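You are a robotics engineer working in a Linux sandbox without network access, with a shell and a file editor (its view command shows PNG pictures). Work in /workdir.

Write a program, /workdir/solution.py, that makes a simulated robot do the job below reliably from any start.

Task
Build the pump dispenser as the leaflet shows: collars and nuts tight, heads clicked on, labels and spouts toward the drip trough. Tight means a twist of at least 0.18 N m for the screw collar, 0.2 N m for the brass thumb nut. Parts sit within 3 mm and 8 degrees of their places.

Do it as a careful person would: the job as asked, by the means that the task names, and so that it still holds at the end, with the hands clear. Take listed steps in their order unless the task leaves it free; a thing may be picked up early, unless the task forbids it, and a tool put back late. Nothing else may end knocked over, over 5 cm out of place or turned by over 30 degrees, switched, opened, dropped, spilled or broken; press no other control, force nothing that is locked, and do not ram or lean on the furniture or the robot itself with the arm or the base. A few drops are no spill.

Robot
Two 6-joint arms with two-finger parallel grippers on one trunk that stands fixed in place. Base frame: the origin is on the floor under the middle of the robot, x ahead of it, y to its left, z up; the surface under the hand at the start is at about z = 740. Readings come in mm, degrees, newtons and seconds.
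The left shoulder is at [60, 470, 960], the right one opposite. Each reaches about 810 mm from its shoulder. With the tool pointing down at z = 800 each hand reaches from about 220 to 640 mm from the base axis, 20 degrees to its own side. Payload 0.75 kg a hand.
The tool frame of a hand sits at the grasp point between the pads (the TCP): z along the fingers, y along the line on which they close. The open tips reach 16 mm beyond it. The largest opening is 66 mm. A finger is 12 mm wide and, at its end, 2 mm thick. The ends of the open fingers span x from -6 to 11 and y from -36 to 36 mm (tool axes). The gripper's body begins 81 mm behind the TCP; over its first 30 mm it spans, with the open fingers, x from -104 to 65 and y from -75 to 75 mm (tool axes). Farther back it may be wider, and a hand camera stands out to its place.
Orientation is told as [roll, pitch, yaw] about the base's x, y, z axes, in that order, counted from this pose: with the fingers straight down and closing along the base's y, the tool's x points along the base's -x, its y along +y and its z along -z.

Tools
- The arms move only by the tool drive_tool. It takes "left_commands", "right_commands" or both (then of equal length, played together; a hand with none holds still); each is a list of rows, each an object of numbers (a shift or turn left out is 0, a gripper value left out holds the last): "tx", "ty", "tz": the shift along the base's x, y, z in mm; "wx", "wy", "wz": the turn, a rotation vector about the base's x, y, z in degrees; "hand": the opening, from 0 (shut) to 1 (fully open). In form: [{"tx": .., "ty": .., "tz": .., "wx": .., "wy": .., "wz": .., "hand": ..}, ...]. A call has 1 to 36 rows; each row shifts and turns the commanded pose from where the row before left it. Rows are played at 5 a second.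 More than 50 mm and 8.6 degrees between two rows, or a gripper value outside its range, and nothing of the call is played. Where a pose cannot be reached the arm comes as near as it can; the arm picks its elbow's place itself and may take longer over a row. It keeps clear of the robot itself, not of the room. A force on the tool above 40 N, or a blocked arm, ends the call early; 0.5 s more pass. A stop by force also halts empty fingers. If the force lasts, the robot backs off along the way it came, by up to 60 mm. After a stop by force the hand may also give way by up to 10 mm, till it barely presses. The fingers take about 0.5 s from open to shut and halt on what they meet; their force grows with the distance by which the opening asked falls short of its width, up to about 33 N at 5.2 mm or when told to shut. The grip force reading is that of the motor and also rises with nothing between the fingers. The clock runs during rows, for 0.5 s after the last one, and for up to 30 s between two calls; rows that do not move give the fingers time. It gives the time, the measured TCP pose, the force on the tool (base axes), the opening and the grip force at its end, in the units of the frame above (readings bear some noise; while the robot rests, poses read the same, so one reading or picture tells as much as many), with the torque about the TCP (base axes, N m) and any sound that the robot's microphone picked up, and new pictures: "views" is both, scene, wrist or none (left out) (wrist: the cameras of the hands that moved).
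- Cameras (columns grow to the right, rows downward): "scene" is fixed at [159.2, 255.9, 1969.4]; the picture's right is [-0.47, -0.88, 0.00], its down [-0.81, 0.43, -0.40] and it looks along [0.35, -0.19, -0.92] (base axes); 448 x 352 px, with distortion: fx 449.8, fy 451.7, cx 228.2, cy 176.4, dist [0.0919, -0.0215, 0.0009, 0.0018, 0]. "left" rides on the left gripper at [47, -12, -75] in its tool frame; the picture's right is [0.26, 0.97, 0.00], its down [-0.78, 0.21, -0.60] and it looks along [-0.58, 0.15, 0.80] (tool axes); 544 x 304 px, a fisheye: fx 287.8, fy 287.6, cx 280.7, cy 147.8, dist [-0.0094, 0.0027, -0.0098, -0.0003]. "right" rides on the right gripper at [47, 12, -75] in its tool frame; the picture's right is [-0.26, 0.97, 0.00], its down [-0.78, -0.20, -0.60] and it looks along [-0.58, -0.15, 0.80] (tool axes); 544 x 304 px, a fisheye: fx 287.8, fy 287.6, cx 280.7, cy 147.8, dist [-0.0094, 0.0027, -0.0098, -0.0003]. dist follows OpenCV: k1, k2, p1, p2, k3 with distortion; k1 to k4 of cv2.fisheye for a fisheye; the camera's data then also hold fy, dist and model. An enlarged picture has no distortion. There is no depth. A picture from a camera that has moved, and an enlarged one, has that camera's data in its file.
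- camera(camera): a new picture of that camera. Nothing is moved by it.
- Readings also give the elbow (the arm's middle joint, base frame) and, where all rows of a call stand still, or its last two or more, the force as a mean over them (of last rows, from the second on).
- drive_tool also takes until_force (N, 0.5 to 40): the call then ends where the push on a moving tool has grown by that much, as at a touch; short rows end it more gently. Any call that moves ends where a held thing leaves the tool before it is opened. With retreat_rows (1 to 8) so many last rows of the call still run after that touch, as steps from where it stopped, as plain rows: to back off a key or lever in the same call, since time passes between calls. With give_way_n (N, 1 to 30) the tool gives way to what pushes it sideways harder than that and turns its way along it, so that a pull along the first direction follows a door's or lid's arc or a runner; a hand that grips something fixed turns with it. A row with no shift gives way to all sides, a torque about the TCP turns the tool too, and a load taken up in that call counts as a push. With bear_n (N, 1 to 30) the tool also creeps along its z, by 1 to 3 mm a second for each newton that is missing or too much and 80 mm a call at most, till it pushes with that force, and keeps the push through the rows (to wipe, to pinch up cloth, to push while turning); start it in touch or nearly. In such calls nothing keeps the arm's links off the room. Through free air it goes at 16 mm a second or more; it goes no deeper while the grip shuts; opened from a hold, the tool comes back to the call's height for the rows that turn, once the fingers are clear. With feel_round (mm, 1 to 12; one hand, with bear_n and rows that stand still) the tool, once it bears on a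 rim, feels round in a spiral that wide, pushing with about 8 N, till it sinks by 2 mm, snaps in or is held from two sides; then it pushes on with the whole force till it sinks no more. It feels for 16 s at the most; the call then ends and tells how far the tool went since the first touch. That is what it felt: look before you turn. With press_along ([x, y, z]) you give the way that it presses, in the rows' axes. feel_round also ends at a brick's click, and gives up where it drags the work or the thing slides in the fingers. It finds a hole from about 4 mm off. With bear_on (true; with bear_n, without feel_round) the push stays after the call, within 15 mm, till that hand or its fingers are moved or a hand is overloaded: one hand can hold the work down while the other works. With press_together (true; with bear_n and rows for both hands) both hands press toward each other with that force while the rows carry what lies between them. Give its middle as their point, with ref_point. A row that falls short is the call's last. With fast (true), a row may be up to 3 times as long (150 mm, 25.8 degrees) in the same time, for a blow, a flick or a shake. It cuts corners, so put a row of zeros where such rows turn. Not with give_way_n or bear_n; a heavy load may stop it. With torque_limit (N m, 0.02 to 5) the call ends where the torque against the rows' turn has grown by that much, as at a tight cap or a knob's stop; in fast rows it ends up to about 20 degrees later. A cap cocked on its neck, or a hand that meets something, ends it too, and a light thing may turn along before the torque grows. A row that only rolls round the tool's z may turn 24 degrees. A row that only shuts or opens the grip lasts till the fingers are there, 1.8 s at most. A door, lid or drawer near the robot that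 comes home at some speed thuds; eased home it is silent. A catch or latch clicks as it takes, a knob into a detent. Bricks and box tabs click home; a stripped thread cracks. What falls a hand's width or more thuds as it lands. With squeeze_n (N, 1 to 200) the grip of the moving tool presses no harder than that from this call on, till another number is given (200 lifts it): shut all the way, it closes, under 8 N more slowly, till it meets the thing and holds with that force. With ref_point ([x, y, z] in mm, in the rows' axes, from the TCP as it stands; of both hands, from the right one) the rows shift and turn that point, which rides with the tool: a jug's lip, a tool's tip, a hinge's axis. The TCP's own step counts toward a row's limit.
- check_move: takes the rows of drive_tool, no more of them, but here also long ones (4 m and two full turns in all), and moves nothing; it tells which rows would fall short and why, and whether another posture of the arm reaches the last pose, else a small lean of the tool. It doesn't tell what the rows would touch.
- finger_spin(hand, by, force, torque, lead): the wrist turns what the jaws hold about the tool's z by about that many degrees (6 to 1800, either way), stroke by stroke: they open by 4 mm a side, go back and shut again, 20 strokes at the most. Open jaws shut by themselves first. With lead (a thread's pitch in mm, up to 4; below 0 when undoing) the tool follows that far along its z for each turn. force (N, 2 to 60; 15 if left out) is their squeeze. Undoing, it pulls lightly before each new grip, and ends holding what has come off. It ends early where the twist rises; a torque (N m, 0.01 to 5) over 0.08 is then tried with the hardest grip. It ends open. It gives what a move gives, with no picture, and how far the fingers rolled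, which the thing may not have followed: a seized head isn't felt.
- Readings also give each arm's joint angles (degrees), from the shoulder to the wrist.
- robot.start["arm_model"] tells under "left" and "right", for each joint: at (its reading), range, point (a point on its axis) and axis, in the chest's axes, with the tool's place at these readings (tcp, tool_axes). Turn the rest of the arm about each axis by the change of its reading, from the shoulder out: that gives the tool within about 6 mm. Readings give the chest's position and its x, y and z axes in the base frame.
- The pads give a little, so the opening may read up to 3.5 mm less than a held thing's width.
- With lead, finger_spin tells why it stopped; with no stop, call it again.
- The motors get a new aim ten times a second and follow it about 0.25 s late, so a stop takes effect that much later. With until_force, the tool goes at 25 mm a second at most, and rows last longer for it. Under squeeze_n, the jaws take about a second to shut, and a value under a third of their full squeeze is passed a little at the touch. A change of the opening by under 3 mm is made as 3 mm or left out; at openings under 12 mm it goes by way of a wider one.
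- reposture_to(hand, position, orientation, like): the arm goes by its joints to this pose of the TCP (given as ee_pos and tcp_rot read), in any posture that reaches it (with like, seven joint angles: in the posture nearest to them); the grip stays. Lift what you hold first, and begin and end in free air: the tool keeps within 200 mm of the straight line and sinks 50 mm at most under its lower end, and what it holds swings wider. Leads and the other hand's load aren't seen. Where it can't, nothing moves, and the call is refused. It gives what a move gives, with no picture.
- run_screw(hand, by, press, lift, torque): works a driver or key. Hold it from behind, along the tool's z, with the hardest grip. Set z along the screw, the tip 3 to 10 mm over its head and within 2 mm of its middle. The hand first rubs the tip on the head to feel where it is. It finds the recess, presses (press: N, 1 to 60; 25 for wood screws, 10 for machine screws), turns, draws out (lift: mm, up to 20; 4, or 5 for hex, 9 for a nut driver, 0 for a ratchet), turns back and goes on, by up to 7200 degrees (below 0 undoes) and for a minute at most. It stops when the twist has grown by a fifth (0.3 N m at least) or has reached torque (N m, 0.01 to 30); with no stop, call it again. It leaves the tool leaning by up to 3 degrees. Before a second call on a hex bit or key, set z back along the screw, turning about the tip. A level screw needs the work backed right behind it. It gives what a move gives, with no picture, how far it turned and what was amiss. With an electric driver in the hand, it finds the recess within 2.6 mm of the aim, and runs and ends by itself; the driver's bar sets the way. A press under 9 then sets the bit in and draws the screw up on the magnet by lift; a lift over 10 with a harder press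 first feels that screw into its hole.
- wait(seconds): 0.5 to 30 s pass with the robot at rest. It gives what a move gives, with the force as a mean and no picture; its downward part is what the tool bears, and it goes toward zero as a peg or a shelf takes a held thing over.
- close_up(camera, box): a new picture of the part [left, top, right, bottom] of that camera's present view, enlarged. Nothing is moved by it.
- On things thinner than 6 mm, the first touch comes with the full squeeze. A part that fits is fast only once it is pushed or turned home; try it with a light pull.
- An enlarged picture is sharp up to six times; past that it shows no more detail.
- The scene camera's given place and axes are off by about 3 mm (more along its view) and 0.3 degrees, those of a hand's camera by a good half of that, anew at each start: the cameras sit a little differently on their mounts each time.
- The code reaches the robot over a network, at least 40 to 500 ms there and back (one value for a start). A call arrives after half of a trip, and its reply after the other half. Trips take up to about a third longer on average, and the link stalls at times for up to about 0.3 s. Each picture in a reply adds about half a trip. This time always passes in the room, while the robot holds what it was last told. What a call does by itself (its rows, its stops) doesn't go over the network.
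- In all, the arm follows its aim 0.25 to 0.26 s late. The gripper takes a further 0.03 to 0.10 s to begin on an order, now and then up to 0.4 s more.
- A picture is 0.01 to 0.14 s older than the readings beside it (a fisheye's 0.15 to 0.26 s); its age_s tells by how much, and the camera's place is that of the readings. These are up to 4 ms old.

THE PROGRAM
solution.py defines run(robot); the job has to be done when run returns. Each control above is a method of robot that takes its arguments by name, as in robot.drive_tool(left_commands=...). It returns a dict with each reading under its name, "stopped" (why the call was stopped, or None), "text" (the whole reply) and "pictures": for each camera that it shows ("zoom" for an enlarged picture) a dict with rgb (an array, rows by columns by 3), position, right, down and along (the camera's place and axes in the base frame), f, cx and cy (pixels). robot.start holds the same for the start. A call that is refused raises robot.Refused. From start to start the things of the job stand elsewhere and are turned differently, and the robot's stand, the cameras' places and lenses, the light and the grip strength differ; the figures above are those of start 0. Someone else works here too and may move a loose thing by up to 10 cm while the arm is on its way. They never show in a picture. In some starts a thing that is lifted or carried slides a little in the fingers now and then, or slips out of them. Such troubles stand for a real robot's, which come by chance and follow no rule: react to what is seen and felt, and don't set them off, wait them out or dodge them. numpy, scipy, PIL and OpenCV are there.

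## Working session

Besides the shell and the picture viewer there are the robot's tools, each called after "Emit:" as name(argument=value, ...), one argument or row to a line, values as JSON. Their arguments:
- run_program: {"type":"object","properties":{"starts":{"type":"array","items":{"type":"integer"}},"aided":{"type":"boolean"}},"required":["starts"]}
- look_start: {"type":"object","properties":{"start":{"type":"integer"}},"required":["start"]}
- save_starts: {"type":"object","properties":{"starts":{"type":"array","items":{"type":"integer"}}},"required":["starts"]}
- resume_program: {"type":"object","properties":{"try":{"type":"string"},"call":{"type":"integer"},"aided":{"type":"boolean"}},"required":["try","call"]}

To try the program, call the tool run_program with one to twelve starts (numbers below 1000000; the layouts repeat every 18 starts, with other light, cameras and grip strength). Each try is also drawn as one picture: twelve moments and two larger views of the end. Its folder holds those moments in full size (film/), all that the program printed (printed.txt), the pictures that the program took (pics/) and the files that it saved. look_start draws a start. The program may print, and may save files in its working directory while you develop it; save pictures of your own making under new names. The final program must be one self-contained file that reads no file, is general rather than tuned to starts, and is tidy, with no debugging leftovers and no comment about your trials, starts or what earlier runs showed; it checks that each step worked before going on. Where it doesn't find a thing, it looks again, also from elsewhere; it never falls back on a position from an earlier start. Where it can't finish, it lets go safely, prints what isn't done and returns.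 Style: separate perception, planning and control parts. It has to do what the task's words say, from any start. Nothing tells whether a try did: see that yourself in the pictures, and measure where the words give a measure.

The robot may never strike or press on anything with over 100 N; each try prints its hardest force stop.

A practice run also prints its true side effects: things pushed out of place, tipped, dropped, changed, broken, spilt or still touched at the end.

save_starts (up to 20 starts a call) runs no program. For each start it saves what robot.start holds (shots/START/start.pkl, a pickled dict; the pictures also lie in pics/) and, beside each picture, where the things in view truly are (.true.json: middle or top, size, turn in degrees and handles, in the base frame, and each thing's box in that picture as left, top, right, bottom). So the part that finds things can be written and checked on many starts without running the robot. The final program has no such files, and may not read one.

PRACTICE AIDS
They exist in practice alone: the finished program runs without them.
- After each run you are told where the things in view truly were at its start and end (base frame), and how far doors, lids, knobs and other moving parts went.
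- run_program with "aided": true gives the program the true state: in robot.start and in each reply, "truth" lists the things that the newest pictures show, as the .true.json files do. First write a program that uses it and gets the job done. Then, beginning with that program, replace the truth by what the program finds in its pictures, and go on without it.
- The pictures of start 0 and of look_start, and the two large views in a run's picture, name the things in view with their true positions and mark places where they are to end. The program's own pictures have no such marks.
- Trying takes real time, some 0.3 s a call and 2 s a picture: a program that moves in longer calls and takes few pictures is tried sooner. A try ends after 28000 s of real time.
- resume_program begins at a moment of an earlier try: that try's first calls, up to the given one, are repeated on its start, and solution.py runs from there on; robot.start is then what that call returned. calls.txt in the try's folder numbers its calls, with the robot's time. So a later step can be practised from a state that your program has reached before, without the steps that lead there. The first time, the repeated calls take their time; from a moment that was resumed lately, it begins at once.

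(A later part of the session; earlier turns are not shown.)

```bash
cd /workdir && wc -l src/* && cat src/j_job*
```

```text
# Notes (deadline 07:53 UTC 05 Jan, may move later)
Leaflet: 1 stand, 2 trough into seat in front of pockets, 3 flasks (orange left(+y), white mid, green right; labels to trough), 4 tubes, 5 collars, 6 bar, 7 two nuts, 8 heads (spouts to trough).
truth lists omit the second nut. dev/tab.py prints layouts. dev/montage.py out cols scale files.
Arm: upper 306, forearm 300, wrist->TCP 200. Stand is beyond straight-down reach of both arms.
   271 src/a_geometry.py
   291 src/b_parts.py
   261 src/c_view.py
   207 src/d_world.py
   253 src/e_eyes.py
   512 src/f_plan.py
   204 src/g_arm.py
   255 src/h_robot.py
   126 src/i_fasten.py
   201 src/j_job.py
  2581 total
# ======================================================================================
# The job
# ======================================================================================

class Job(Robot):
    LAID_OUT = (STAND, SHAMPOO, BODY_WASH, RACK, BAR, CONDITIONER, TROUGH) + 3 * (HEAD,) + 3 * (COLLAR,) + 2 * (NUT,)

    def __init__(self, robot):
        super().__init__(robot)
        self.leaflet, self.cradle = Thing(self.world, LEAFLET), Thing(self.world, CRADLE)
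        self.laid_out = [Thing(self.world, kind) for kind in self.LAID_OUT]
        self.tubes = [Thing(self.world, TUBE) for _ in SLEEVE_YS]
        self.stand, self.rack, self.bar = (self.laid_out[self.LAID_OUT.index(kind)] for kind in (STAND, RACK, BAR))
        self.builder = self.arms[BUILDER]
        self.places = leaflet_places(self.stand)

    def take_stock(self):
        """Finds all things, and calibrates each hand against them."""
        world = self.world
        for arm in self.arms.values():
            arm.get_in_step()
        self.clear_view(TABLE_AREA)
        if self.leaflet.lost:
            overview = Sight(world, View(self.robot.camera(camera="scene")["pictures"]["scene"]), world.scene)
            overview.find(self.leaflet, TABLE_AREA + [(300, 0), (150, 0)])
        if not self.locate(self.laid_out):
            raise Setback("not found: " + ", ".join(thing.kind.name for thing in self.laid_out if thing.lost))
        world.put(self.cradle, None, shifted(self.bar.pose, -CRADLE_TOP * UP), 3 * ON_TABLE)
        for tube, y in zip(self.tubes, SLEEVE_YS):
            world.put(tube, self.rack, pose_of((0, y, SLEEVE_TOP)), (1.5, 1.5, 0.3, 0.5, 0.5, 0.1))
        for side, thing in (("right", self.bar), ("left", self.stand)):
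            sight = self.peer_at(thing.position + (-60, 0, 0), thing, side=side)
            (sight or self.arms[side].sight()).calibrate()

    def bring_stand(self, leeway=-4.0):
        """Clears the way and drags the stand until the builder reaches all of it."""
        for _ in range(20):
            if beyond_reach(self.stand.pose) < leeway:
                return
            drag = plan_drag(self.world, self.stand)
            if not drag:
                break
            rooms = drag_room(self.stand, drag)
            blocking = in_the_way(self.world, self.stand, *rooms)
            if not blocking:
                self.drag(self.stand, drag)
            elif not any(self.shift(thing, np.vstack(rooms)) for thing in blocking):
                break
            self.recover()
        raise Setback("the stand cannot be brought into reach")

    def plan_fit(self, place, thing):
        return plan_carry(self.world, self.builder.hand, thing, place.pose, place.rims[0] + 12, True)

    def fetch(self, place):
        """Has the builder pick up a part for a place, after those out of its reach or fallen were set up for it."""
        used = [other.thing for other in self.places if other.done]
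        parts = [place.thing] if place.thing else [thing for thing in self.world.all(place.kind) if thing not in used]
        for thing in 5 * parts:
            if self.plan_fit(place, thing).cost == np.inf and self.shift(thing):
                self.recover()
        if place.kind in FLASKS:
            self.read_label(parts[0])
        carry = min((self.plan_fit(place, thing) for thing in parts), key=lambda carry: carry.cost)
        if carry.cost == np.inf:
            raise Setback(f"no {place.kind.name} can be taken to its place")
        self.pick(carry)

    def take_hold(self, place):
        """Grips a part that is in its place already, and turns it to face the right way."""
        carry = self.plan_fit(place, place.thing)
        if carry.cost == np.inf:
            raise Setback(f"the {place.kind.name} cannot be gripped in its place")
        arm = self.grasp(carry)
        back = twist_about(place.thing.position, place.miss(place.thing) * (0, 0, 0, 0, 0, -1))
        arm.go(back @ arm.hand.pose, push=TOUCH)
        place.thing.local = spun(place.thing.local, yaw_of(back))

    def fit(self, place):
        """One part of the leaflet. After a setback, it goes on from where the part has got to."""
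        self.bring_stand(leeway=12)
        thing = place.thing = next(filter(place.bears, self.world.all(place.kind)), None)
        if not (thing and place.seats(thing) and (place.fast or not place.proud)):
            self.builder.heard = ""
            if thing and place.proud and place.holds(thing):
                self.take_hold(place)
            else:
                self.fetch(place)
                self.insert(self.builder, place)
            self.fasten(place)
        self.check(place)

    def fasten(self, place):
        """Screws or presses the gripped part home, if it needs that, and lets go of it."""
        arm, thing = self.builder, place.thing
        thing.fitted = True
        try:
            if place.proud and not place.fast:
                place.fast = Screwing(arm, place).run() if place.kind.thread else snaps_on(arm)
            if place.kind is TROUGH:
                rub_in(arm, place)
        finally:
            self.release(arm, thing)
            self.world.loosen(self.stand, 0.5 * ON_TABLE)
        if place.kind is HEAD:
            self.world.loosen(thing, (0, 0, 5, 0, 0, 0))
            if not place.fast and arm.look(thing, self.stand).confirms(thing):
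                place.fast = press_with_fingertips(arm, thing)

    def check(self, place):
        """Sees that a part sits right: from where the hand is, or else from elsewhere."""
        thing = place.thing
        if not (self.builder.look(thing, self.stand).confirms(thing) and place.seats(thing)) or place.kind is TROUGH:
            self.world.loosen(thing, (2, 2, 3, 3, 3, 4))
            sights = [self.peer_at(thing.grip_point, thing, self.stand, azimuth=yaw_of(self.stand.pose) + side)
                      for side in place.sides]
            thing.lost = not any(sight and sight.confirms(thing) for sight in sights)
            self.recover()
        if place.kind in FLASKS and place.holds(thing):
            self.read_label(thing)
        if not place.seats(thing):
            raise Setback(f"the {place.kind.name} does not sit right")
        if place.kind.thread and not place.fast:
            raise Setback(f"the {place.kind.name} does not get tight")
        place.done = thing.fitted = True

    def inspect(self):
        """A last look from the front; a head that has been turned since it was fitted is turned back."""
        heads = [place for place in self.places if place.kind is HEAD]
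        for place in heads:
            self.world.loosen(place.thing, (0, 0, 0, 0, 0, 6))
        things = [place.thing for place in heads]
        sight = self.peer_at(things[1].position, *things, azimuth=yaw_of(self.stand.pose))
        for place in heads:
            place.done = bool(sight) and sight.confirms(place.thing) and place.seats(place.thing)
            if not place.done:
                self.fit(place)

    def put_away(self, arm):
        """Frees a hand: a tube goes back into the rack, anything else onto the table."""
        thing = arm.hand.held
        if thing.kind is TUBE:
            self.insert(arm, free_sleeve(self.world, self.rack))
            self.release(arm, thing)
        else:
            self.set_down(arm, itertools.islice(free_spots(self.world, arm.hand, thing), 20))

    def find_lost(self):
        things = self.laid_out + self.tubes
        for thing in 3 * things:
            if thing.lost and not self.search_for(thing):
                break
        for thing in things:
            if thing.lost:
                raise Setback(f"the {thing.kind.name} cannot be found")

    def recover(self):
        """Finds what has been lost, and frees the hands."""
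        self.find_lost()
        for arm in self.arms.values():
            if arm.hand.held:
                self.put_away(arm)
                self.find_lost()

    def steps(self):
        fits = [functools.partial(self.fit, place) for place in self.places]
        return [self.take_stock, self.bring_stand, *fits, self.inspect]

    def attempt(self, step, tries=20):
        """Does a step, trying again after each setback."""
        for left in reversed(range(tries)):
            try:
                if step != self.take_stock:
                    self.recover()
                return step()
            except MISHAPS as setback:
                if not left:
                    raise
                print(f"Trying again, as {setback}.")

    def wind_up(self):
        """Lets go of what is held, takes the hands clear and tells what is left undone."""
        for _, arm in itertools.product(range(3), self.arms.values()):
            with contextlib.suppress(*MISHAPS):
                if arm.hand.held:
                    self.put_away(arm)
            with contextlib.suppress(*MISHAPS):
                arm.rest()
        undone = [place.kind.name for place in self.places if not place.done]
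        print("Not done: " + ", ".join(undone) + "." if undone else "The dispenser is built.")


def run(robot):
    job = Job(robot)
    try:
        for step in job.steps():
            job.attempt(step)
    except MISHAPS as setback:
        print(f"Giving up, as {setback}.")
    finally:
        job.wind_up()
```

```bash
cd /workdir && cat src/f_plan.py
```

```text
# ======================================================================================
# Planning
# ======================================================================================

BUILDER = "left"            # the arm that assembles
WRIST_REACH = 593.0         # from the shoulder, with the elbow still a little bent
JOINT_RANGE = np.array([(-165, -95, 28, -100, 14, -166), (165, 69.3, 165, 100, 120, 166)])
JOINT_MARGIN = np.array([10, 2, 6, 40, 10, 40])
TRUNK_EDGE, TRUNK_BERTH = (165.0, 825.0), 47.0      # x and z of its upper front edge; how far the gripper keeps off
GRIPPER = np.array([(0, 33, -25), (0, -33, -25), (0, 52, -85), (0, -52, -85), (36, 0, -85), (-87, 0, -113)], float)
PAD = np.array([0.0, 0.0, 11.0])        # the middle of the grip in the tool frame
FINGERTIP = np.array([3.8, 0.0, 11.0])  # the middle of the pads, which lies a little off the wrist's axis
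WRIST_TURN = 160.0          # how far the last joint is wound either way for screwing
OFF_CENTRE_PULL = 40.0      # a longer pull in an outer pocket would swing the stand round
ROOM = 22.0                 # that loose things have to leave to the stand as it is dragged past
STALLING = 50.0             # the cost of a pull that is likely to fail
NO_POINTS = np.zeros((0, 3))
AZIMUTHS = np.arange(0, 360, 15)


@dataclass(eq=False)
class Place:
    """Where a part belongs."""
    kind: Kind
    stand: Thing
    offset: tuple           # from the part that it sits on, or else from the stand
    rims: tuple             # the heights above its seat at which it may catch on its way down
    base: "Place" = None
    proud: float = 0.0      # the height at which it rests until it is screwed or pressed home
    leeway: tuple = (2.8, 2.8, 2.8)     # how far off a part that sits right may be seen
    sides: tuple = (0,)     # the azimuths on the stand along which to check on it
    thing: Thing = None     # the part, once it has been put there
    wound: float = 0.0      # degrees that it has been screwed down
    fast: bool = False      # it was felt to be tight, or heard to snap
    done: bool = False      # it was seen to sit right

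    @property
    def host(self):
        return self.base.thing if self.base else self.stand

    @property
    def pose(self):
        return pose_of(apply(self.host.pose, self.offset), self.stand.pose[:3, :3])

    def miss(self, thing):
        """The twist from the place to a thing, leaving out the turns that make no difference."""
        yaw = yaw_of(thing.pose) - yaw_of(self.pose)
        allowed = yaw - wrap(yaw, self.kind.span) if self.kind.span else yaw
        return twist_between(spun(self.pose, allowed), thing.pose)

    def bears(self, thing):
        miss = self.miss(thing)
        return np.linalg.norm(miss[:2]) < 15 and miss[2] > -8

    def holds(self, thing):
        """Whether a thing has got past the rims."""
        miss = self.miss(thing)
        return np.linalg.norm(miss[:2]) < 4 and miss[2] < self.rims[-1] - 2 and tilt_of(thing.pose) < 10

    def seats(self, thing):
        miss = self.miss(thing)
        square = abs(miss[5]) < 5 and (self.fast or np.linalg.norm(miss[3:5]) < 6)
        return square and np.linalg.norm(np.r_[miss[:2], max(miss[2], 0)] / self.leeway) < 1


def leaflet_places(stand):
    """All places in the order of the leaflet's steps."""
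    trough = [Place(TROUGH, stand, (SEAT_X, 0, PLATE_TOP), (RAIL_TOP - PLATE_TOP,),
                    leeway=(8, 8, 1.2), sides=(90, -90))]
    flasks = [Place(kind, stand, (ROW_X, y, PLATE_TOP), (POCKET_TOP - PLATE_TOP,))
              for kind, y in zip(FLASKS, POCKET_YS)]
    tubes = [Place(TUBE, stand, (0, 0, NECK_TOP + 1), (TUBE_LENGTH, 25), flask) for flask in flasks]
    collars = [Place(COLLAR, stand, (0, 0, 94.5), (52, 37, 14), flask, 7.5) for flask in flasks]
    bar = [Place(BAR, stand, (ROW_X, 0, POST_TOP), (34, STUD_TOP - POST_TOP), leeway=(3, 3, 5))]
    nuts = [Place(NUT, stand, (ROW_X, y, POST_TOP + BAR_THICKNESS), (13,), proud=6, leeway=(3, 3, 4)) for y in POST_YS]
    heads = [Place(HEAD, stand, (0, 0, STEM_TOP - 9.5), (11.0,), tube, 6) for tube in tubes]
    return trough + flasks + tubes + collars + bar + nuts + heads


def free_sleeve(world, rack):
    """The place in the rack that is farthest from any tube."""
    sleeves = [Place(TUBE, rack, (0, y, SLEEVE_TOP), (TUBE_LENGTH, 25)) for y in SLEEVE_YS]
    tubes = np.array([tube.position for tube in world.all(TUBE)])
    return max(sleeves, key=lambda sleeve: np.linalg.norm(tubes - sleeve.pose[:3, 3], axis=1).min())


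def next_aim(misses):
    """The likeliest offset of a hole from where it is seen, after a part has missed it at some offsets."""
    spots = table_grid(0.25, [(-4, -4), (3, 3)])[:, :2]
    chance = np.exp(-np.linalg.norm(spots, axis=1) / 0.7)
    for miss in misses:
        chance *= 1 - 0.9 * np.exp(-np.sum((spots - miss) ** 2, axis=1))
    return spots[chance.argmax()]


def obstacles(world, *but):
    """Points on all known things, and on the stand and the rack where they were last seen."""
    things = [thing for thing in world.things if thing.known or thing.root.kind in (STAND, RACK)]
    return np.vstack([NO_POINTS] + [thing.skin for thing in things if thing not in but])


def reach_to(side, points):
    return np.linalg.norm((points - shoulder(side))[..., :2], axis=-1)


def tool_rotation(azimuth, pitch=0.0, roll=0.0):
    """The hand camera looks toward the azimuth, and with a pitch the fingers point that way too."""
    return turn(azimuth * UP) @ turn((0, -pitch, 0)) @ turn((roll, 0, 0)) @ TOOL_DOWN


def within_reach(side, tool):
    """The tool pose, drawn toward the shoulder at the same height if it is too far off."""
    wrist = apply(tool, -HAND_LENGTH * UP) - shoulder(side)
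    excess = np.linalg.norm(wrist[:2]) - np.sqrt(WRIST_REACH ** 2 - wrist[2] ** 2)
    return shifted(tool, -max(excess, 0) * unit(wrist * (1, 1, 0)))


def lowest(tool, opening):
    return apply(tool, np.vstack(hand_hulls(opening)))[:, 2].min()


def above_table(tool, opening):
    return shifted(tool, max(TABLE_Z + 0.7 - lowest(tool, opening), 0) * UP)


def resting(kind, pose):
    """The pose, raised or lowered until a thing just touches the table."""
    return shifted(pose, (TABLE_Z - apply(pose, kind.shape.skin)[:, 2].min()) * UP)


def roll_of(tool):
    """By how much the line between the pads slopes."""
    return np.degrees(np.arcsin(np.clip(tool[2, 1], -1, 1)))


def levelled(tool):
    """The tool pose, rolled back until neither finger hangs much lower than the other."""
    excess = roll_of(tool) - np.clip(roll_of(tool), -10, 10)
    return twist_about(apply(tool, PAD), np.r_[0, 0, 0, excess * unit(np.cross(UP, tool[:3, 1]))]) @ tool


def grasp_width(handle, tool):
    """The opening just before the fingers shut; with a roll it is less, to keep the lower finger up."""
    return max(handle.approach - abs(roll_of(tool)) / 2.5, handle.width + 7)


def way_out(tool, thing):
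    """How far the tool has to back off along the fingers until they are above a thing."""
    return (thing.skin[:, 2].max() - apply(tool, (4, 0, TIP_Z))[2]) / max(-tool[2, 2], 0.6)


def clearance(tool, opening, points, stroke=0.0):
    return hand_distance(apply(inverse(tool), points), opening, stroke)


def nearby(points, centre, radius=270):
    return points[np.linalg.norm(points - centre, axis=1) < radius]


def strain(hand, tool):
    """A cost that grows toward the ends of the joints' ranges and is infinite past them."""
    joints = joints_for(hand.side, tool)
    readings = joints - (hand.true_joints - hand.joints)
    margins = np.minimum(np.minimum(joints, readings) - JOINT_RANGE[0], JOINT_RANGE[1] - readings)
    if margins.min() <= 0 or reach_to(hand.side, tool[:3, 3]) < 170:
        return np.inf
    as_read = tool_pose(hand.side, readings) if tool[0, 3] < TRUNK_EDGE[0] + 240 else tool
    from_trunk = np.linalg.norm(np.maximum(apply(as_read, GRIPPER)[:, ::2] - TRUNK_EDGE, 0), axis=1).min() - TRUNK_BERTH
    bad_luck = sum(np.abs(joints - posture).max() < 10 for posture in hand.failures)
    if from_trunk <= 0 or bad_luck > 4:
        return np.inf
    return np.exp(-margins / JOINT_MARGIN).sum() + 2 * np.exp(-from_trunk / 10) + min(bad_luck, 1.5)


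def effort(hand, tool, opening, rise, points, stroke=0.0):
    """The cost of working at a tool pose among obstacle points, and of backing off or rising from there."""
    cost = strain(hand, tool)
    if cost < np.inf:
        cost = max(cost, strain(hand, shifted(tool, rise * UP)))
    if cost < np.inf:
        gap = min(clearance(tool @ pose_of(-back * UP), opening, points, stroke)
                  for back in ((0, 35) if tilt_of(tool) < 175 else (0,)))
        cost += 4 * np.exp(-gap / 6) if gap > -5 else np.inf
    return cost


def travel_height(world, hand, goal):
    """A height of the TCP at which the hand and its load pass over all that is near their way."""
    ends = [joints_for(hand.side, pose) for pose in (hand.pose, goal)]
    poses = [tool_pose(hand.side, joints) for joints in np.linspace(*ends, 7)]
    load = apply(hand.held.local, hand.held.kind.shape.skin) if hand.held else NO_POINTS
    body = np.vstack(hand_hulls(hand.opening) + [load])
    hang = max(-(body @ pose[2, :3]).min() for pose in poses)
    points = obstacles(world, hand.held, *world.all(LEAFLET))
    near = np.any([np.linalg.norm(points[:, :2] - pose[:2, 3], axis=1) < 170 for pose in poses], axis=0)
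    return points[near, 2].max(initial=TABLE_Z) + hang + 25


def viewpoint(hand, point, azimuth, distance, slant):
    """The tool pose from which the hand camera sees a point between the open fingers."""
    rotation = tool_rotation(azimuth, slant - 24)
    return pose_of(point - rotation @ (hand.camera.local[:3, 3] + distance * turn((0, -24, 0)) @ UP), rotation)


def plan_look(hands, point, azimuth=None):
    """A (hand, tool pose) to look at a point: from above, or closely along an azimuth."""
    from_above = itertools.product((320, 380, 440), (0,), (25, 35, 45, 55, 65))
    from_aside = itertools.product((245, 290), (0, 25, -25, 50, -50), (35, 45, 55))
    for (distance, slew, slant), hand in itertools.product(from_above if azimuth is None else from_aside, hands):
        along = heading(point - shoulder(hand.side)) if azimuth is None else azimuth
        tool = viewpoint(hand, point, along + slew, distance, slant)
        if strain(hand, tool) < 2 and lowest(tool, FULL_OPENING) > TABLE_Z + 180:
            return hand, tool
    return None


@dataclass
class Carry:
    """A way for a hand to take a thing to a goal."""
    cost: float
    hand: Hand
    thing: Thing
    handle: Handle = None
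    grip: np.ndarray = None     # the tool's pose in the thing's frame


def grip_pose(handle, pad, azimuth, pitch, roll):
    """With a roll, the fingers go deeper, so that the upper one still gets hold of its edge."""
    rotation = tool_rotation(azimuth, pitch, roll)
    deeper = max(handle.width / 2 * np.sin(np.radians(abs(roll))) - 2, 0)
    return pose_of(handle.point - rotation @ (pad - deeper * UP), rotation)


def leans(kind, fitting):
    """The (cost, handle, pitch, roll) to try, cheapest first. To fit a tube, the camera has to see its end."""
    handle, pitches = kind.handles[0], (0, 12, -12, 24, -24, 36, 46)
    if fitting:
        pitches = (0, -10, -20, -28, -36, -44) if kind is TUBE else (0,)
    options = [(abs(pitch) / 25, handle, pitch, 0) for pitch in pitches]
    if kind is not TUBE:
        options.append((2, replace(handle, approach=handle.width + 7), 0, 0))
    if kind.span == 180 and not fitting:
        options += [((abs(pitch) + 2 * abs(roll)) / 25, handle, pitch, roll)
                    for roll in (10, -10, 18, -18, 25, -25) for pitch in pitches if abs(roll) < 25 or not pitch]
        options += [(2.5 + abs(roll) / 12, rim, 0, roll) for rim in kind.handles[1:]
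                    for roll in (25, -25, 30, -30, 36, -36, 42, -42)]
    return sorted(options, key=lambda option: option[0])


def spins(kind):
    """The turns about a thing's axis that make no difference."""
    return np.arange(0, 360, kind.span or 15)


def put_effort(hand, handle, tool, rise, points):
    return effort(hand, above_table(levelled(tool), handle.release), handle.release, rise, points)


def plan_carry(world, hand, thing, goal=None, rise=30, fitting=False, start=None):
    """The easiest grip that suits both where a thing is and where it has to go, if that is known."""
    kind, start = thing.kind, thing.pose if start is None else start
    others = obstacles(world, thing, *(world.all(CRADLE) if kind is BAR else ()))
    at_start, at_goal = (NO_POINTS if pose is None else nearby(others, pose[:3, 3]) for pose in (start, goal))
    pad, azimuths = PAD if fitting else FINGERTIP, AZIMUTHS
    if kind.span == 180:
        azimuths = (90, 270)
    elif kind is HEAD:
        azimuths = AZIMUTHS[np.abs(wrap(AZIMUTHS, 180)) <= 30]

    @functools.cache
    def put_cost(handle, *angles):
        return 0 if goal is None else put_effort(hand, handle, goal @ grip_pose(handle, pad, *angles), rise, at_goal)

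    best = Carry(np.inf, hand, thing)
    for (lean_cost, handle, pitch, roll), azimuth in itertools.product(leans(kind, fitting), azimuths):
        if lean_cost > best.cost:
            break
        grip = grip_pose(handle, pad, azimuth, pitch, roll)
        opening = grasp_width(handle, start @ grip)
        cost = lean_cost + effort(hand, start @ grip, opening, kind.lift, at_start, (opening - handle.width) / 2)
        if cost < best.cost and lowest(start @ grip, opening) > TABLE_Z - 2 - abs(roll) / 12:
            cost += min(put_cost(handle, (azimuth + spin) % 360, pitch, roll) for spin in spins(kind))
            best = min(best, Carry(cost, hand, thing, handle, grip), key=lambda option: option.cost)
    return best


def easiest_goal(world, hand, goal, rise):
    """The goal for a held thing, spun so that the hand gets there most easily; None if it cannot."""
    thing = hand.held
    points = nearby(obstacles(world, thing), goal[:3, 3])
    costs = {spin: put_effort(hand, thing.handle, spun(goal, spin) @ inverse(thing.local), rise, points)
             for spin in (spins(thing.kind) if tilt_of(goal) < 5 else [0])}
    spin = min(costs, key=costs.get)
    return spun(goal, spin) if costs[spin] < np.inf else None


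def gaps_to(points):
    """A function that tells how far spots on the table are from the nearest of some points."""
    cell, origin = 4, TABLE_AREA[0] - 200
    size = ((TABLE_AREA[1] + 200 - origin) / cell).astype(int)

    def cells(spots):
        return tuple(np.moveaxis(np.clip((spots[..., :2] - origin) / cell, 0, size - 1).astype(int), -1, 0))

    free = np.ones(size, np.uint8)
    free[cells(points)] = 0
    gaps = cell * cv2.distanceTransform(free, cv2.DIST_L2, 5)
    return lambda spots: gaps[cells(spots)]


def free_spots(world, hand, thing, keep_clear=NO_POINTS, builder_reach=565):
    """Yields poses on the table with room about them that both that hand and the builder reach."""
    points = np.vstack([obstacles(world, thing), keep_clear])
    gaps, tall_gaps, to_room = map(gaps_to, (points, points[points[:, 2] > TABLE_Z + 70], keep_clear))
    spots = table_grid(10)
    to_builder, to_hand = reach_to(BUILDER, spots), reach_to(hand.side, spots)
    spot_cost = (np.maximum(110 - tall_gaps(spots), 0) / 25 + np.linalg.norm(spots - thing.position, axis=1) / 500
                 + np.maximum(to_builder - 535, 0) / 30 + np.maximum(to_hand - 560, 0) / 50
                 + np.maximum(TABLE_AREA[0, 0] + 100 - spots[:, 0], 0) / 12)
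    for posture in hand.failures:
        spot_cost += np.linalg.norm(spots - tool_pose(hand.side, posture)[:3, 3], axis=1) < 70
    reached = (to_builder > 285) & (to_builder < builder_reach) & (to_hand < 670)
    spots, spot_cost = spots[reached], spot_cost[reached]
    turns = np.arange(-thing.kind.span / 2, thing.kind.span / 2, 15) if thing.kind.span else np.zeros(1)
    rim = thing.kind.shape.skin[::max(1, len(thing.kind.shape.skin) // 80)]
    costs = []
    for angle in turns:
        footprints = spots[:, None] + rim @ turn((yaw_of(thing.pose) + angle) * UP).T
        gap = gaps(footprints).min(1)
        rim_gap = np.minimum(footprints[..., :2] - TABLE_AREA[0], TABLE_AREA[1] - footprints[..., :2]).min((1, 2))
        cost = spot_cost + np.maximum(40 - gap, 0) / 8 + abs(angle) / 180
        costs.append(np.where((rim_gap > 15) & (gap > 12) & (to_room(footprints).min(1) > ROOM + 6), cost, np.inf))
    costs = np.array(costs)
    while costs.min() < np.inf:
        row, column = np.unravel_index(costs.argmin(), costs.shape)
        yield upright(*spots[column], yaw_of(thing.pose) + turns[row])
        costs[np.ix_(np.abs(turns - turns[row]) < 25, np.linalg.norm(spots - spots[column], axis=1) < 35)] = np.inf


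def plan_righting(world, thing, keep_clear):
    """A (carry, goal) that tips a fallen part a quarter turn toward upright, or lays it where that can be done.

    A way to do so is a handle, the hand's azimuth against the part's top end, its pitch and roll as it takes the
    part, and its pitch as it puts it down. A tube cannot stand, so it is only tipped on its way into a flask.
    """
    kind, points = thing.kind, obstacles(world, thing)
    tips = [(kind.handles[0], 180, 51, 0, -38), (kind.handles[0], 0, -38, 0, 51)][:1 if kind is TUBE else 2]
    tips = [(kind.handles[1], 0, -24, 0, 52)] if kind is HEAD else tips
    moves = [(handle, side, pitch, roll, pitch) for handle, side, pitch, roll
             in itertools.product(kind.handles[1:] or kind.handles, (0, 180), (0, 24, 42), (0, 16, -16))]

    def cost_at(hand, handle, tool):
        return effort(hand, tool, handle.approach, 30, nearby(points, tool[:3, 3]))

    def taking(hand, pose, handle, side, pitch, roll):
        """The cheapest (cost, tool pose) to take the part from a pose."""
        ends = [heading(pose[:3, 2])] if tilt_of(pose) < 135 else [heading(-pose[:3, 0])] if kind.span else AZIMUTHS
        rotations = [tool_rotation(end + side, pitch, roll) for end in ends]
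        tools = [above_table(pose_of(apply(pose, handle.point) - rotation @ FINGERTIP, rotation), handle.approach)
                 for rotation in rotations]
        return min(((cost_at(hand, handle, tool), tool) for tool in tools), key=lambda option: option[0])

    plans = []
    for hand in world.hands.values():
        spots = [spot[:3, 3] for spot in itertools.islice(free_spots(world, hand, thing, keep_clear, np.inf), 8)]
        for handle, side, before, roll, after in tips * (kind is not TUBE) + moves:
            pick_cost, tool = taking(hand, thing.pose, handle, side, before, roll)
            grip, overhang = inverse(thing.pose) @ tool, np.linalg.norm(handle.point - kind.shape.middle)
            pick_cost += (8 + before / 25 + abs(roll) / 4 + overhang / 15) * (before == after)
            if pick_cost >= min((plan[0].cost for plan in plans), default=np.inf):
                continue
            for spot, slew in itertools.product(spots, (60, 100, -60, -100)):
                azimuth = heading(spot - shoulder(hand.side)) + slew
                goal = resting(kind, pose_of(spot, tool_rotation(azimuth, after, roll) @ grip[:3, :3].T))
                goal = shifted(goal, (spot - apply(goal, kind.shape.middle)) * (1, 1, 0))
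                onward = min(4, *(taking(hand, goal, *way[:4])[0] for way in tips)) if tilt_of(goal) > 45 else 0
                cost = pick_cost + cost_at(hand, handle, above_table(goal @ grip, handle.release)) + onward
                plans.append((Carry(cost + reach_to(BUILDER, spot) / 300, hand, thing, handle, grip), goal))
    return min((plan for plan in plans if plan[0].cost < np.inf), key=lambda plan: plan[0].cost, default=None)


def plan_shift(world, thing, keep_clear=NO_POINTS):
    """A (carry, spot) that brings a thing to where the builder can take it: from straight above, if possible.

    Failing that, a thing that only has to make room goes to where the same hand can take it again.
    """
    if tilt_of(thing.pose) > 45:
        return plan_righting(world, thing, keep_clear)
    plans, making_room = [], len(keep_clear) > 0
    for hand in world.hands.values():
        if plan_carry(world, hand, thing).cost == np.inf:
            continue
        options = ((spot, reach < 600) for reach in (565, np.inf if making_room else 650)
                   for spot in itertools.islice(free_spots(world, hand, thing, keep_clear, reach), 12))
        for spot, near in options:
            taker = hand if making_room and not near else world.hands[BUILDER]
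            if plan_carry(world, taker, thing, fitting=near, start=spot).cost < 2.2:
                carry = plan_carry(world, hand, thing, spot)
                if carry.cost < np.inf:
                    carry.cost += 0 if near else 5
                    plans.append((carry, spot))
                    break
    return min(plans, key=lambda plan: plan[0].cost, default=None)


def beyond_reach(stand_pose):
    """By how much the farthest place on the stand is too far for the builder's upright tool."""
    posts, pockets = (reach_to(BUILDER, apply(stand_pose, [(ROW_X, y, 0) for y in ys])) for ys in (POST_YS, POCKET_YS))
    return max(posts.max() - 556, pockets.max() - 536)


def swept(points, shift):
    return np.vstack([points + step for step in np.linspace(0, shift, 2 + int(np.linalg.norm(shift) / 20))])


def sideways_load(side, point, shift):
    """A cost for not pulling toward the shoulder: in other directions the arm stalls or the stand jams."""
    askew = abs(wrap(heading(shift) - heading(shoulder(side) - point)))
    return max(askew - 35, 0) ** 2 / 40 if askew < 55 else STALLING + askew / 10


def stand_routes(world, stand):
    """Some (cost, legs): one or two straight moves that bring the stand into reach past few things."""
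    others = [(thing.loose, thing.skin) for thing in world.all() if thing is not stand and thing.parent is None]
    plate = stand.skin[stand.skin[:, 2] < TABLE_Z + 2]

    def cost_of(start, shift):
        gaps = gaps_to(swept(plate + start + 15 * unit(shift), shift - 15 * unit(shift)))
        crowding = sum(np.clip((45 - gaps(skin).min()) / 15, 0, 1 if loose else 3) ** 4 for loose, skin in others)
        pocket = apply(stand.pose, (ROW_X, 0, 0)) + start
        pull = min(max(reach_to(side, pocket) - 690, 0) / 8 + sideways_load(side, pocket, shift) for side in SIDES)
        return 1 + np.linalg.norm(shift) / 100 + crowding + pull

    routes = []
    for pull in (0, 60, 120, 180, 220):
        first, options = np.array([-pull, 0.0, 0.0]), []
        first_cost = cost_of(0, first) if pull else 0
        for direction in (turn(angle * UP)[:, 0] for angle in range(90, 200, 6)):
            ends = (first + length * direction for length in range(20, 420, 10))
            end = next((end for end in ends if beyond_reach(shifted(stand.pose, end)) < -18), None)
            if end is not None and (plate + end)[:, 0].min() > TABLE_AREA[0, 0] + 30:
                hindrance = max(600 - reach_to("right", plate + end).min(), 0) / 40
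                legs = [first, end - first] if pull else [end]
                options.append((first_cost + cost_of(first, end - first) + hindrance, legs))
        routes += sorted(options, key=lambda option: option[0])[:1]
    return sorted(routes, key=lambda route: route[0])


@dataclass
class Drag:
    """A pull on the stand by shut fingers in one of its pockets."""
    cost: float
    hand: Hand
    hook: np.ndarray        # the tool's pose in the stand's frame
    shift: np.ndarray
    legs: list              # the whole route that it begins


def drags_along(world, stand, legs):
    """The pulls that move the stand along the first leg of a route, or a share of it. Leaning fingers hold best."""
    shift = legs[0]
    points = obstacles(world, *[thing for thing in world.all() if thing.loose])
    fixtures = obstacles(world, *[thing for thing in world.all() if thing.loose or thing.root is stand])
    flasks = np.vstack([NO_POINTS] + [flask.position for flask in world.all(*FLASKS)])
    empty = [y for y in POCKET_YS if not len(nearby(flasks, apply(stand.pose, (ROW_X, y, 0)), 50))]

    def gets_through(hand, tool, way):
        return (strain(hand, shifted(tool, way)) < 2
                and clearance(tool, 0, nearby(swept(fixtures, -way - 30 * unit(way)), tool[:3, 3])) > 10)

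    drags = []
    for hand, y, slew, pitch in itertools.product(world.hands.values(), empty, range(-45, 46, 15), range(0, 49, 8)):
        tips = apply(stand.pose, (ROW_X, y, POCKET_TOP - 24 + pitch / 4))
        azimuth = heading(tips - shoulder(hand.side)) + slew
        rotation = tool_rotation(azimuth, pitch)
        tool = pose_of(tips + pitch / 4 * turn(azimuth * UP)[:, 0] - rotation @ (4, 0, TIP_Z), rotation)
        moment = np.cross(tips - apply(stand.pose, (5, 0, 0)), unit(shift))[2]
        cost = (effort(hand, tool, 0, 40, nearby(points, tips)) + abs(moment) / 50 + max(pitch / 16, 7.5 - pitch / 4)
                + abs(wrap(azimuth + 180 - heading(shift))) / 50 + sideways_load(hand.side, tips, shift))
        shares = np.multiply((1, 0.6, 0.3), min(OFF_CENTRE_PULL / np.linalg.norm(shift), 1) if y else 1)
        share = cost < np.inf and next((share for share in shares if gets_through(hand, tool, share * shift)), 0)
        if share:
            drags.append(Drag(cost + 4 * (1 - share), hand, inverse(stand.pose) @ tool, share * shift, legs))
    return drags


def plan_drag(world, stand):
    """The easiest pull along the best route that an arm can begin without stalling."""
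    drags = []
    for _, legs in stand_routes(world, stand):
        drags += drags_along(world, stand, legs)
        if any(drag.cost < STALLING for drag in drags):
            break
    return min(drags, key=lambda drag: drag.cost, default=None)


def drag_room(stand, drag):
    """Points in the space that the stand and the low parts of the dragging hand pass through."""
    hand = apply(stand.pose @ drag.hook, np.vstack(hand_hulls(0)))
    return (np.vstack([swept(stand.skin + start, leg) for start, leg in zip([0, *drag.legs], drag.legs)]),
            swept(hand[hand[:, 2] < TABLE_Z + 130], drag.shift))


def in_the_way(world, stand, stand_room, hand_room):
    """The loose things that a drag would run into, the tall ones first."""
    now, later, to_hand = gaps_to(stand.skin), gaps_to(stand_room), gaps_to(hand_room)
    things = [thing for thing in world.all() if thing.loose
              and (later(thing.skin).min() < min(ROOM, now(thing.skin).min() - 5)
                   or thing.kind in FLASKS and to_hand(thing.skin).min() < ROOM + 3)]
    return sorted(things, key=lambda thing: -thing.handle.point[2])
```

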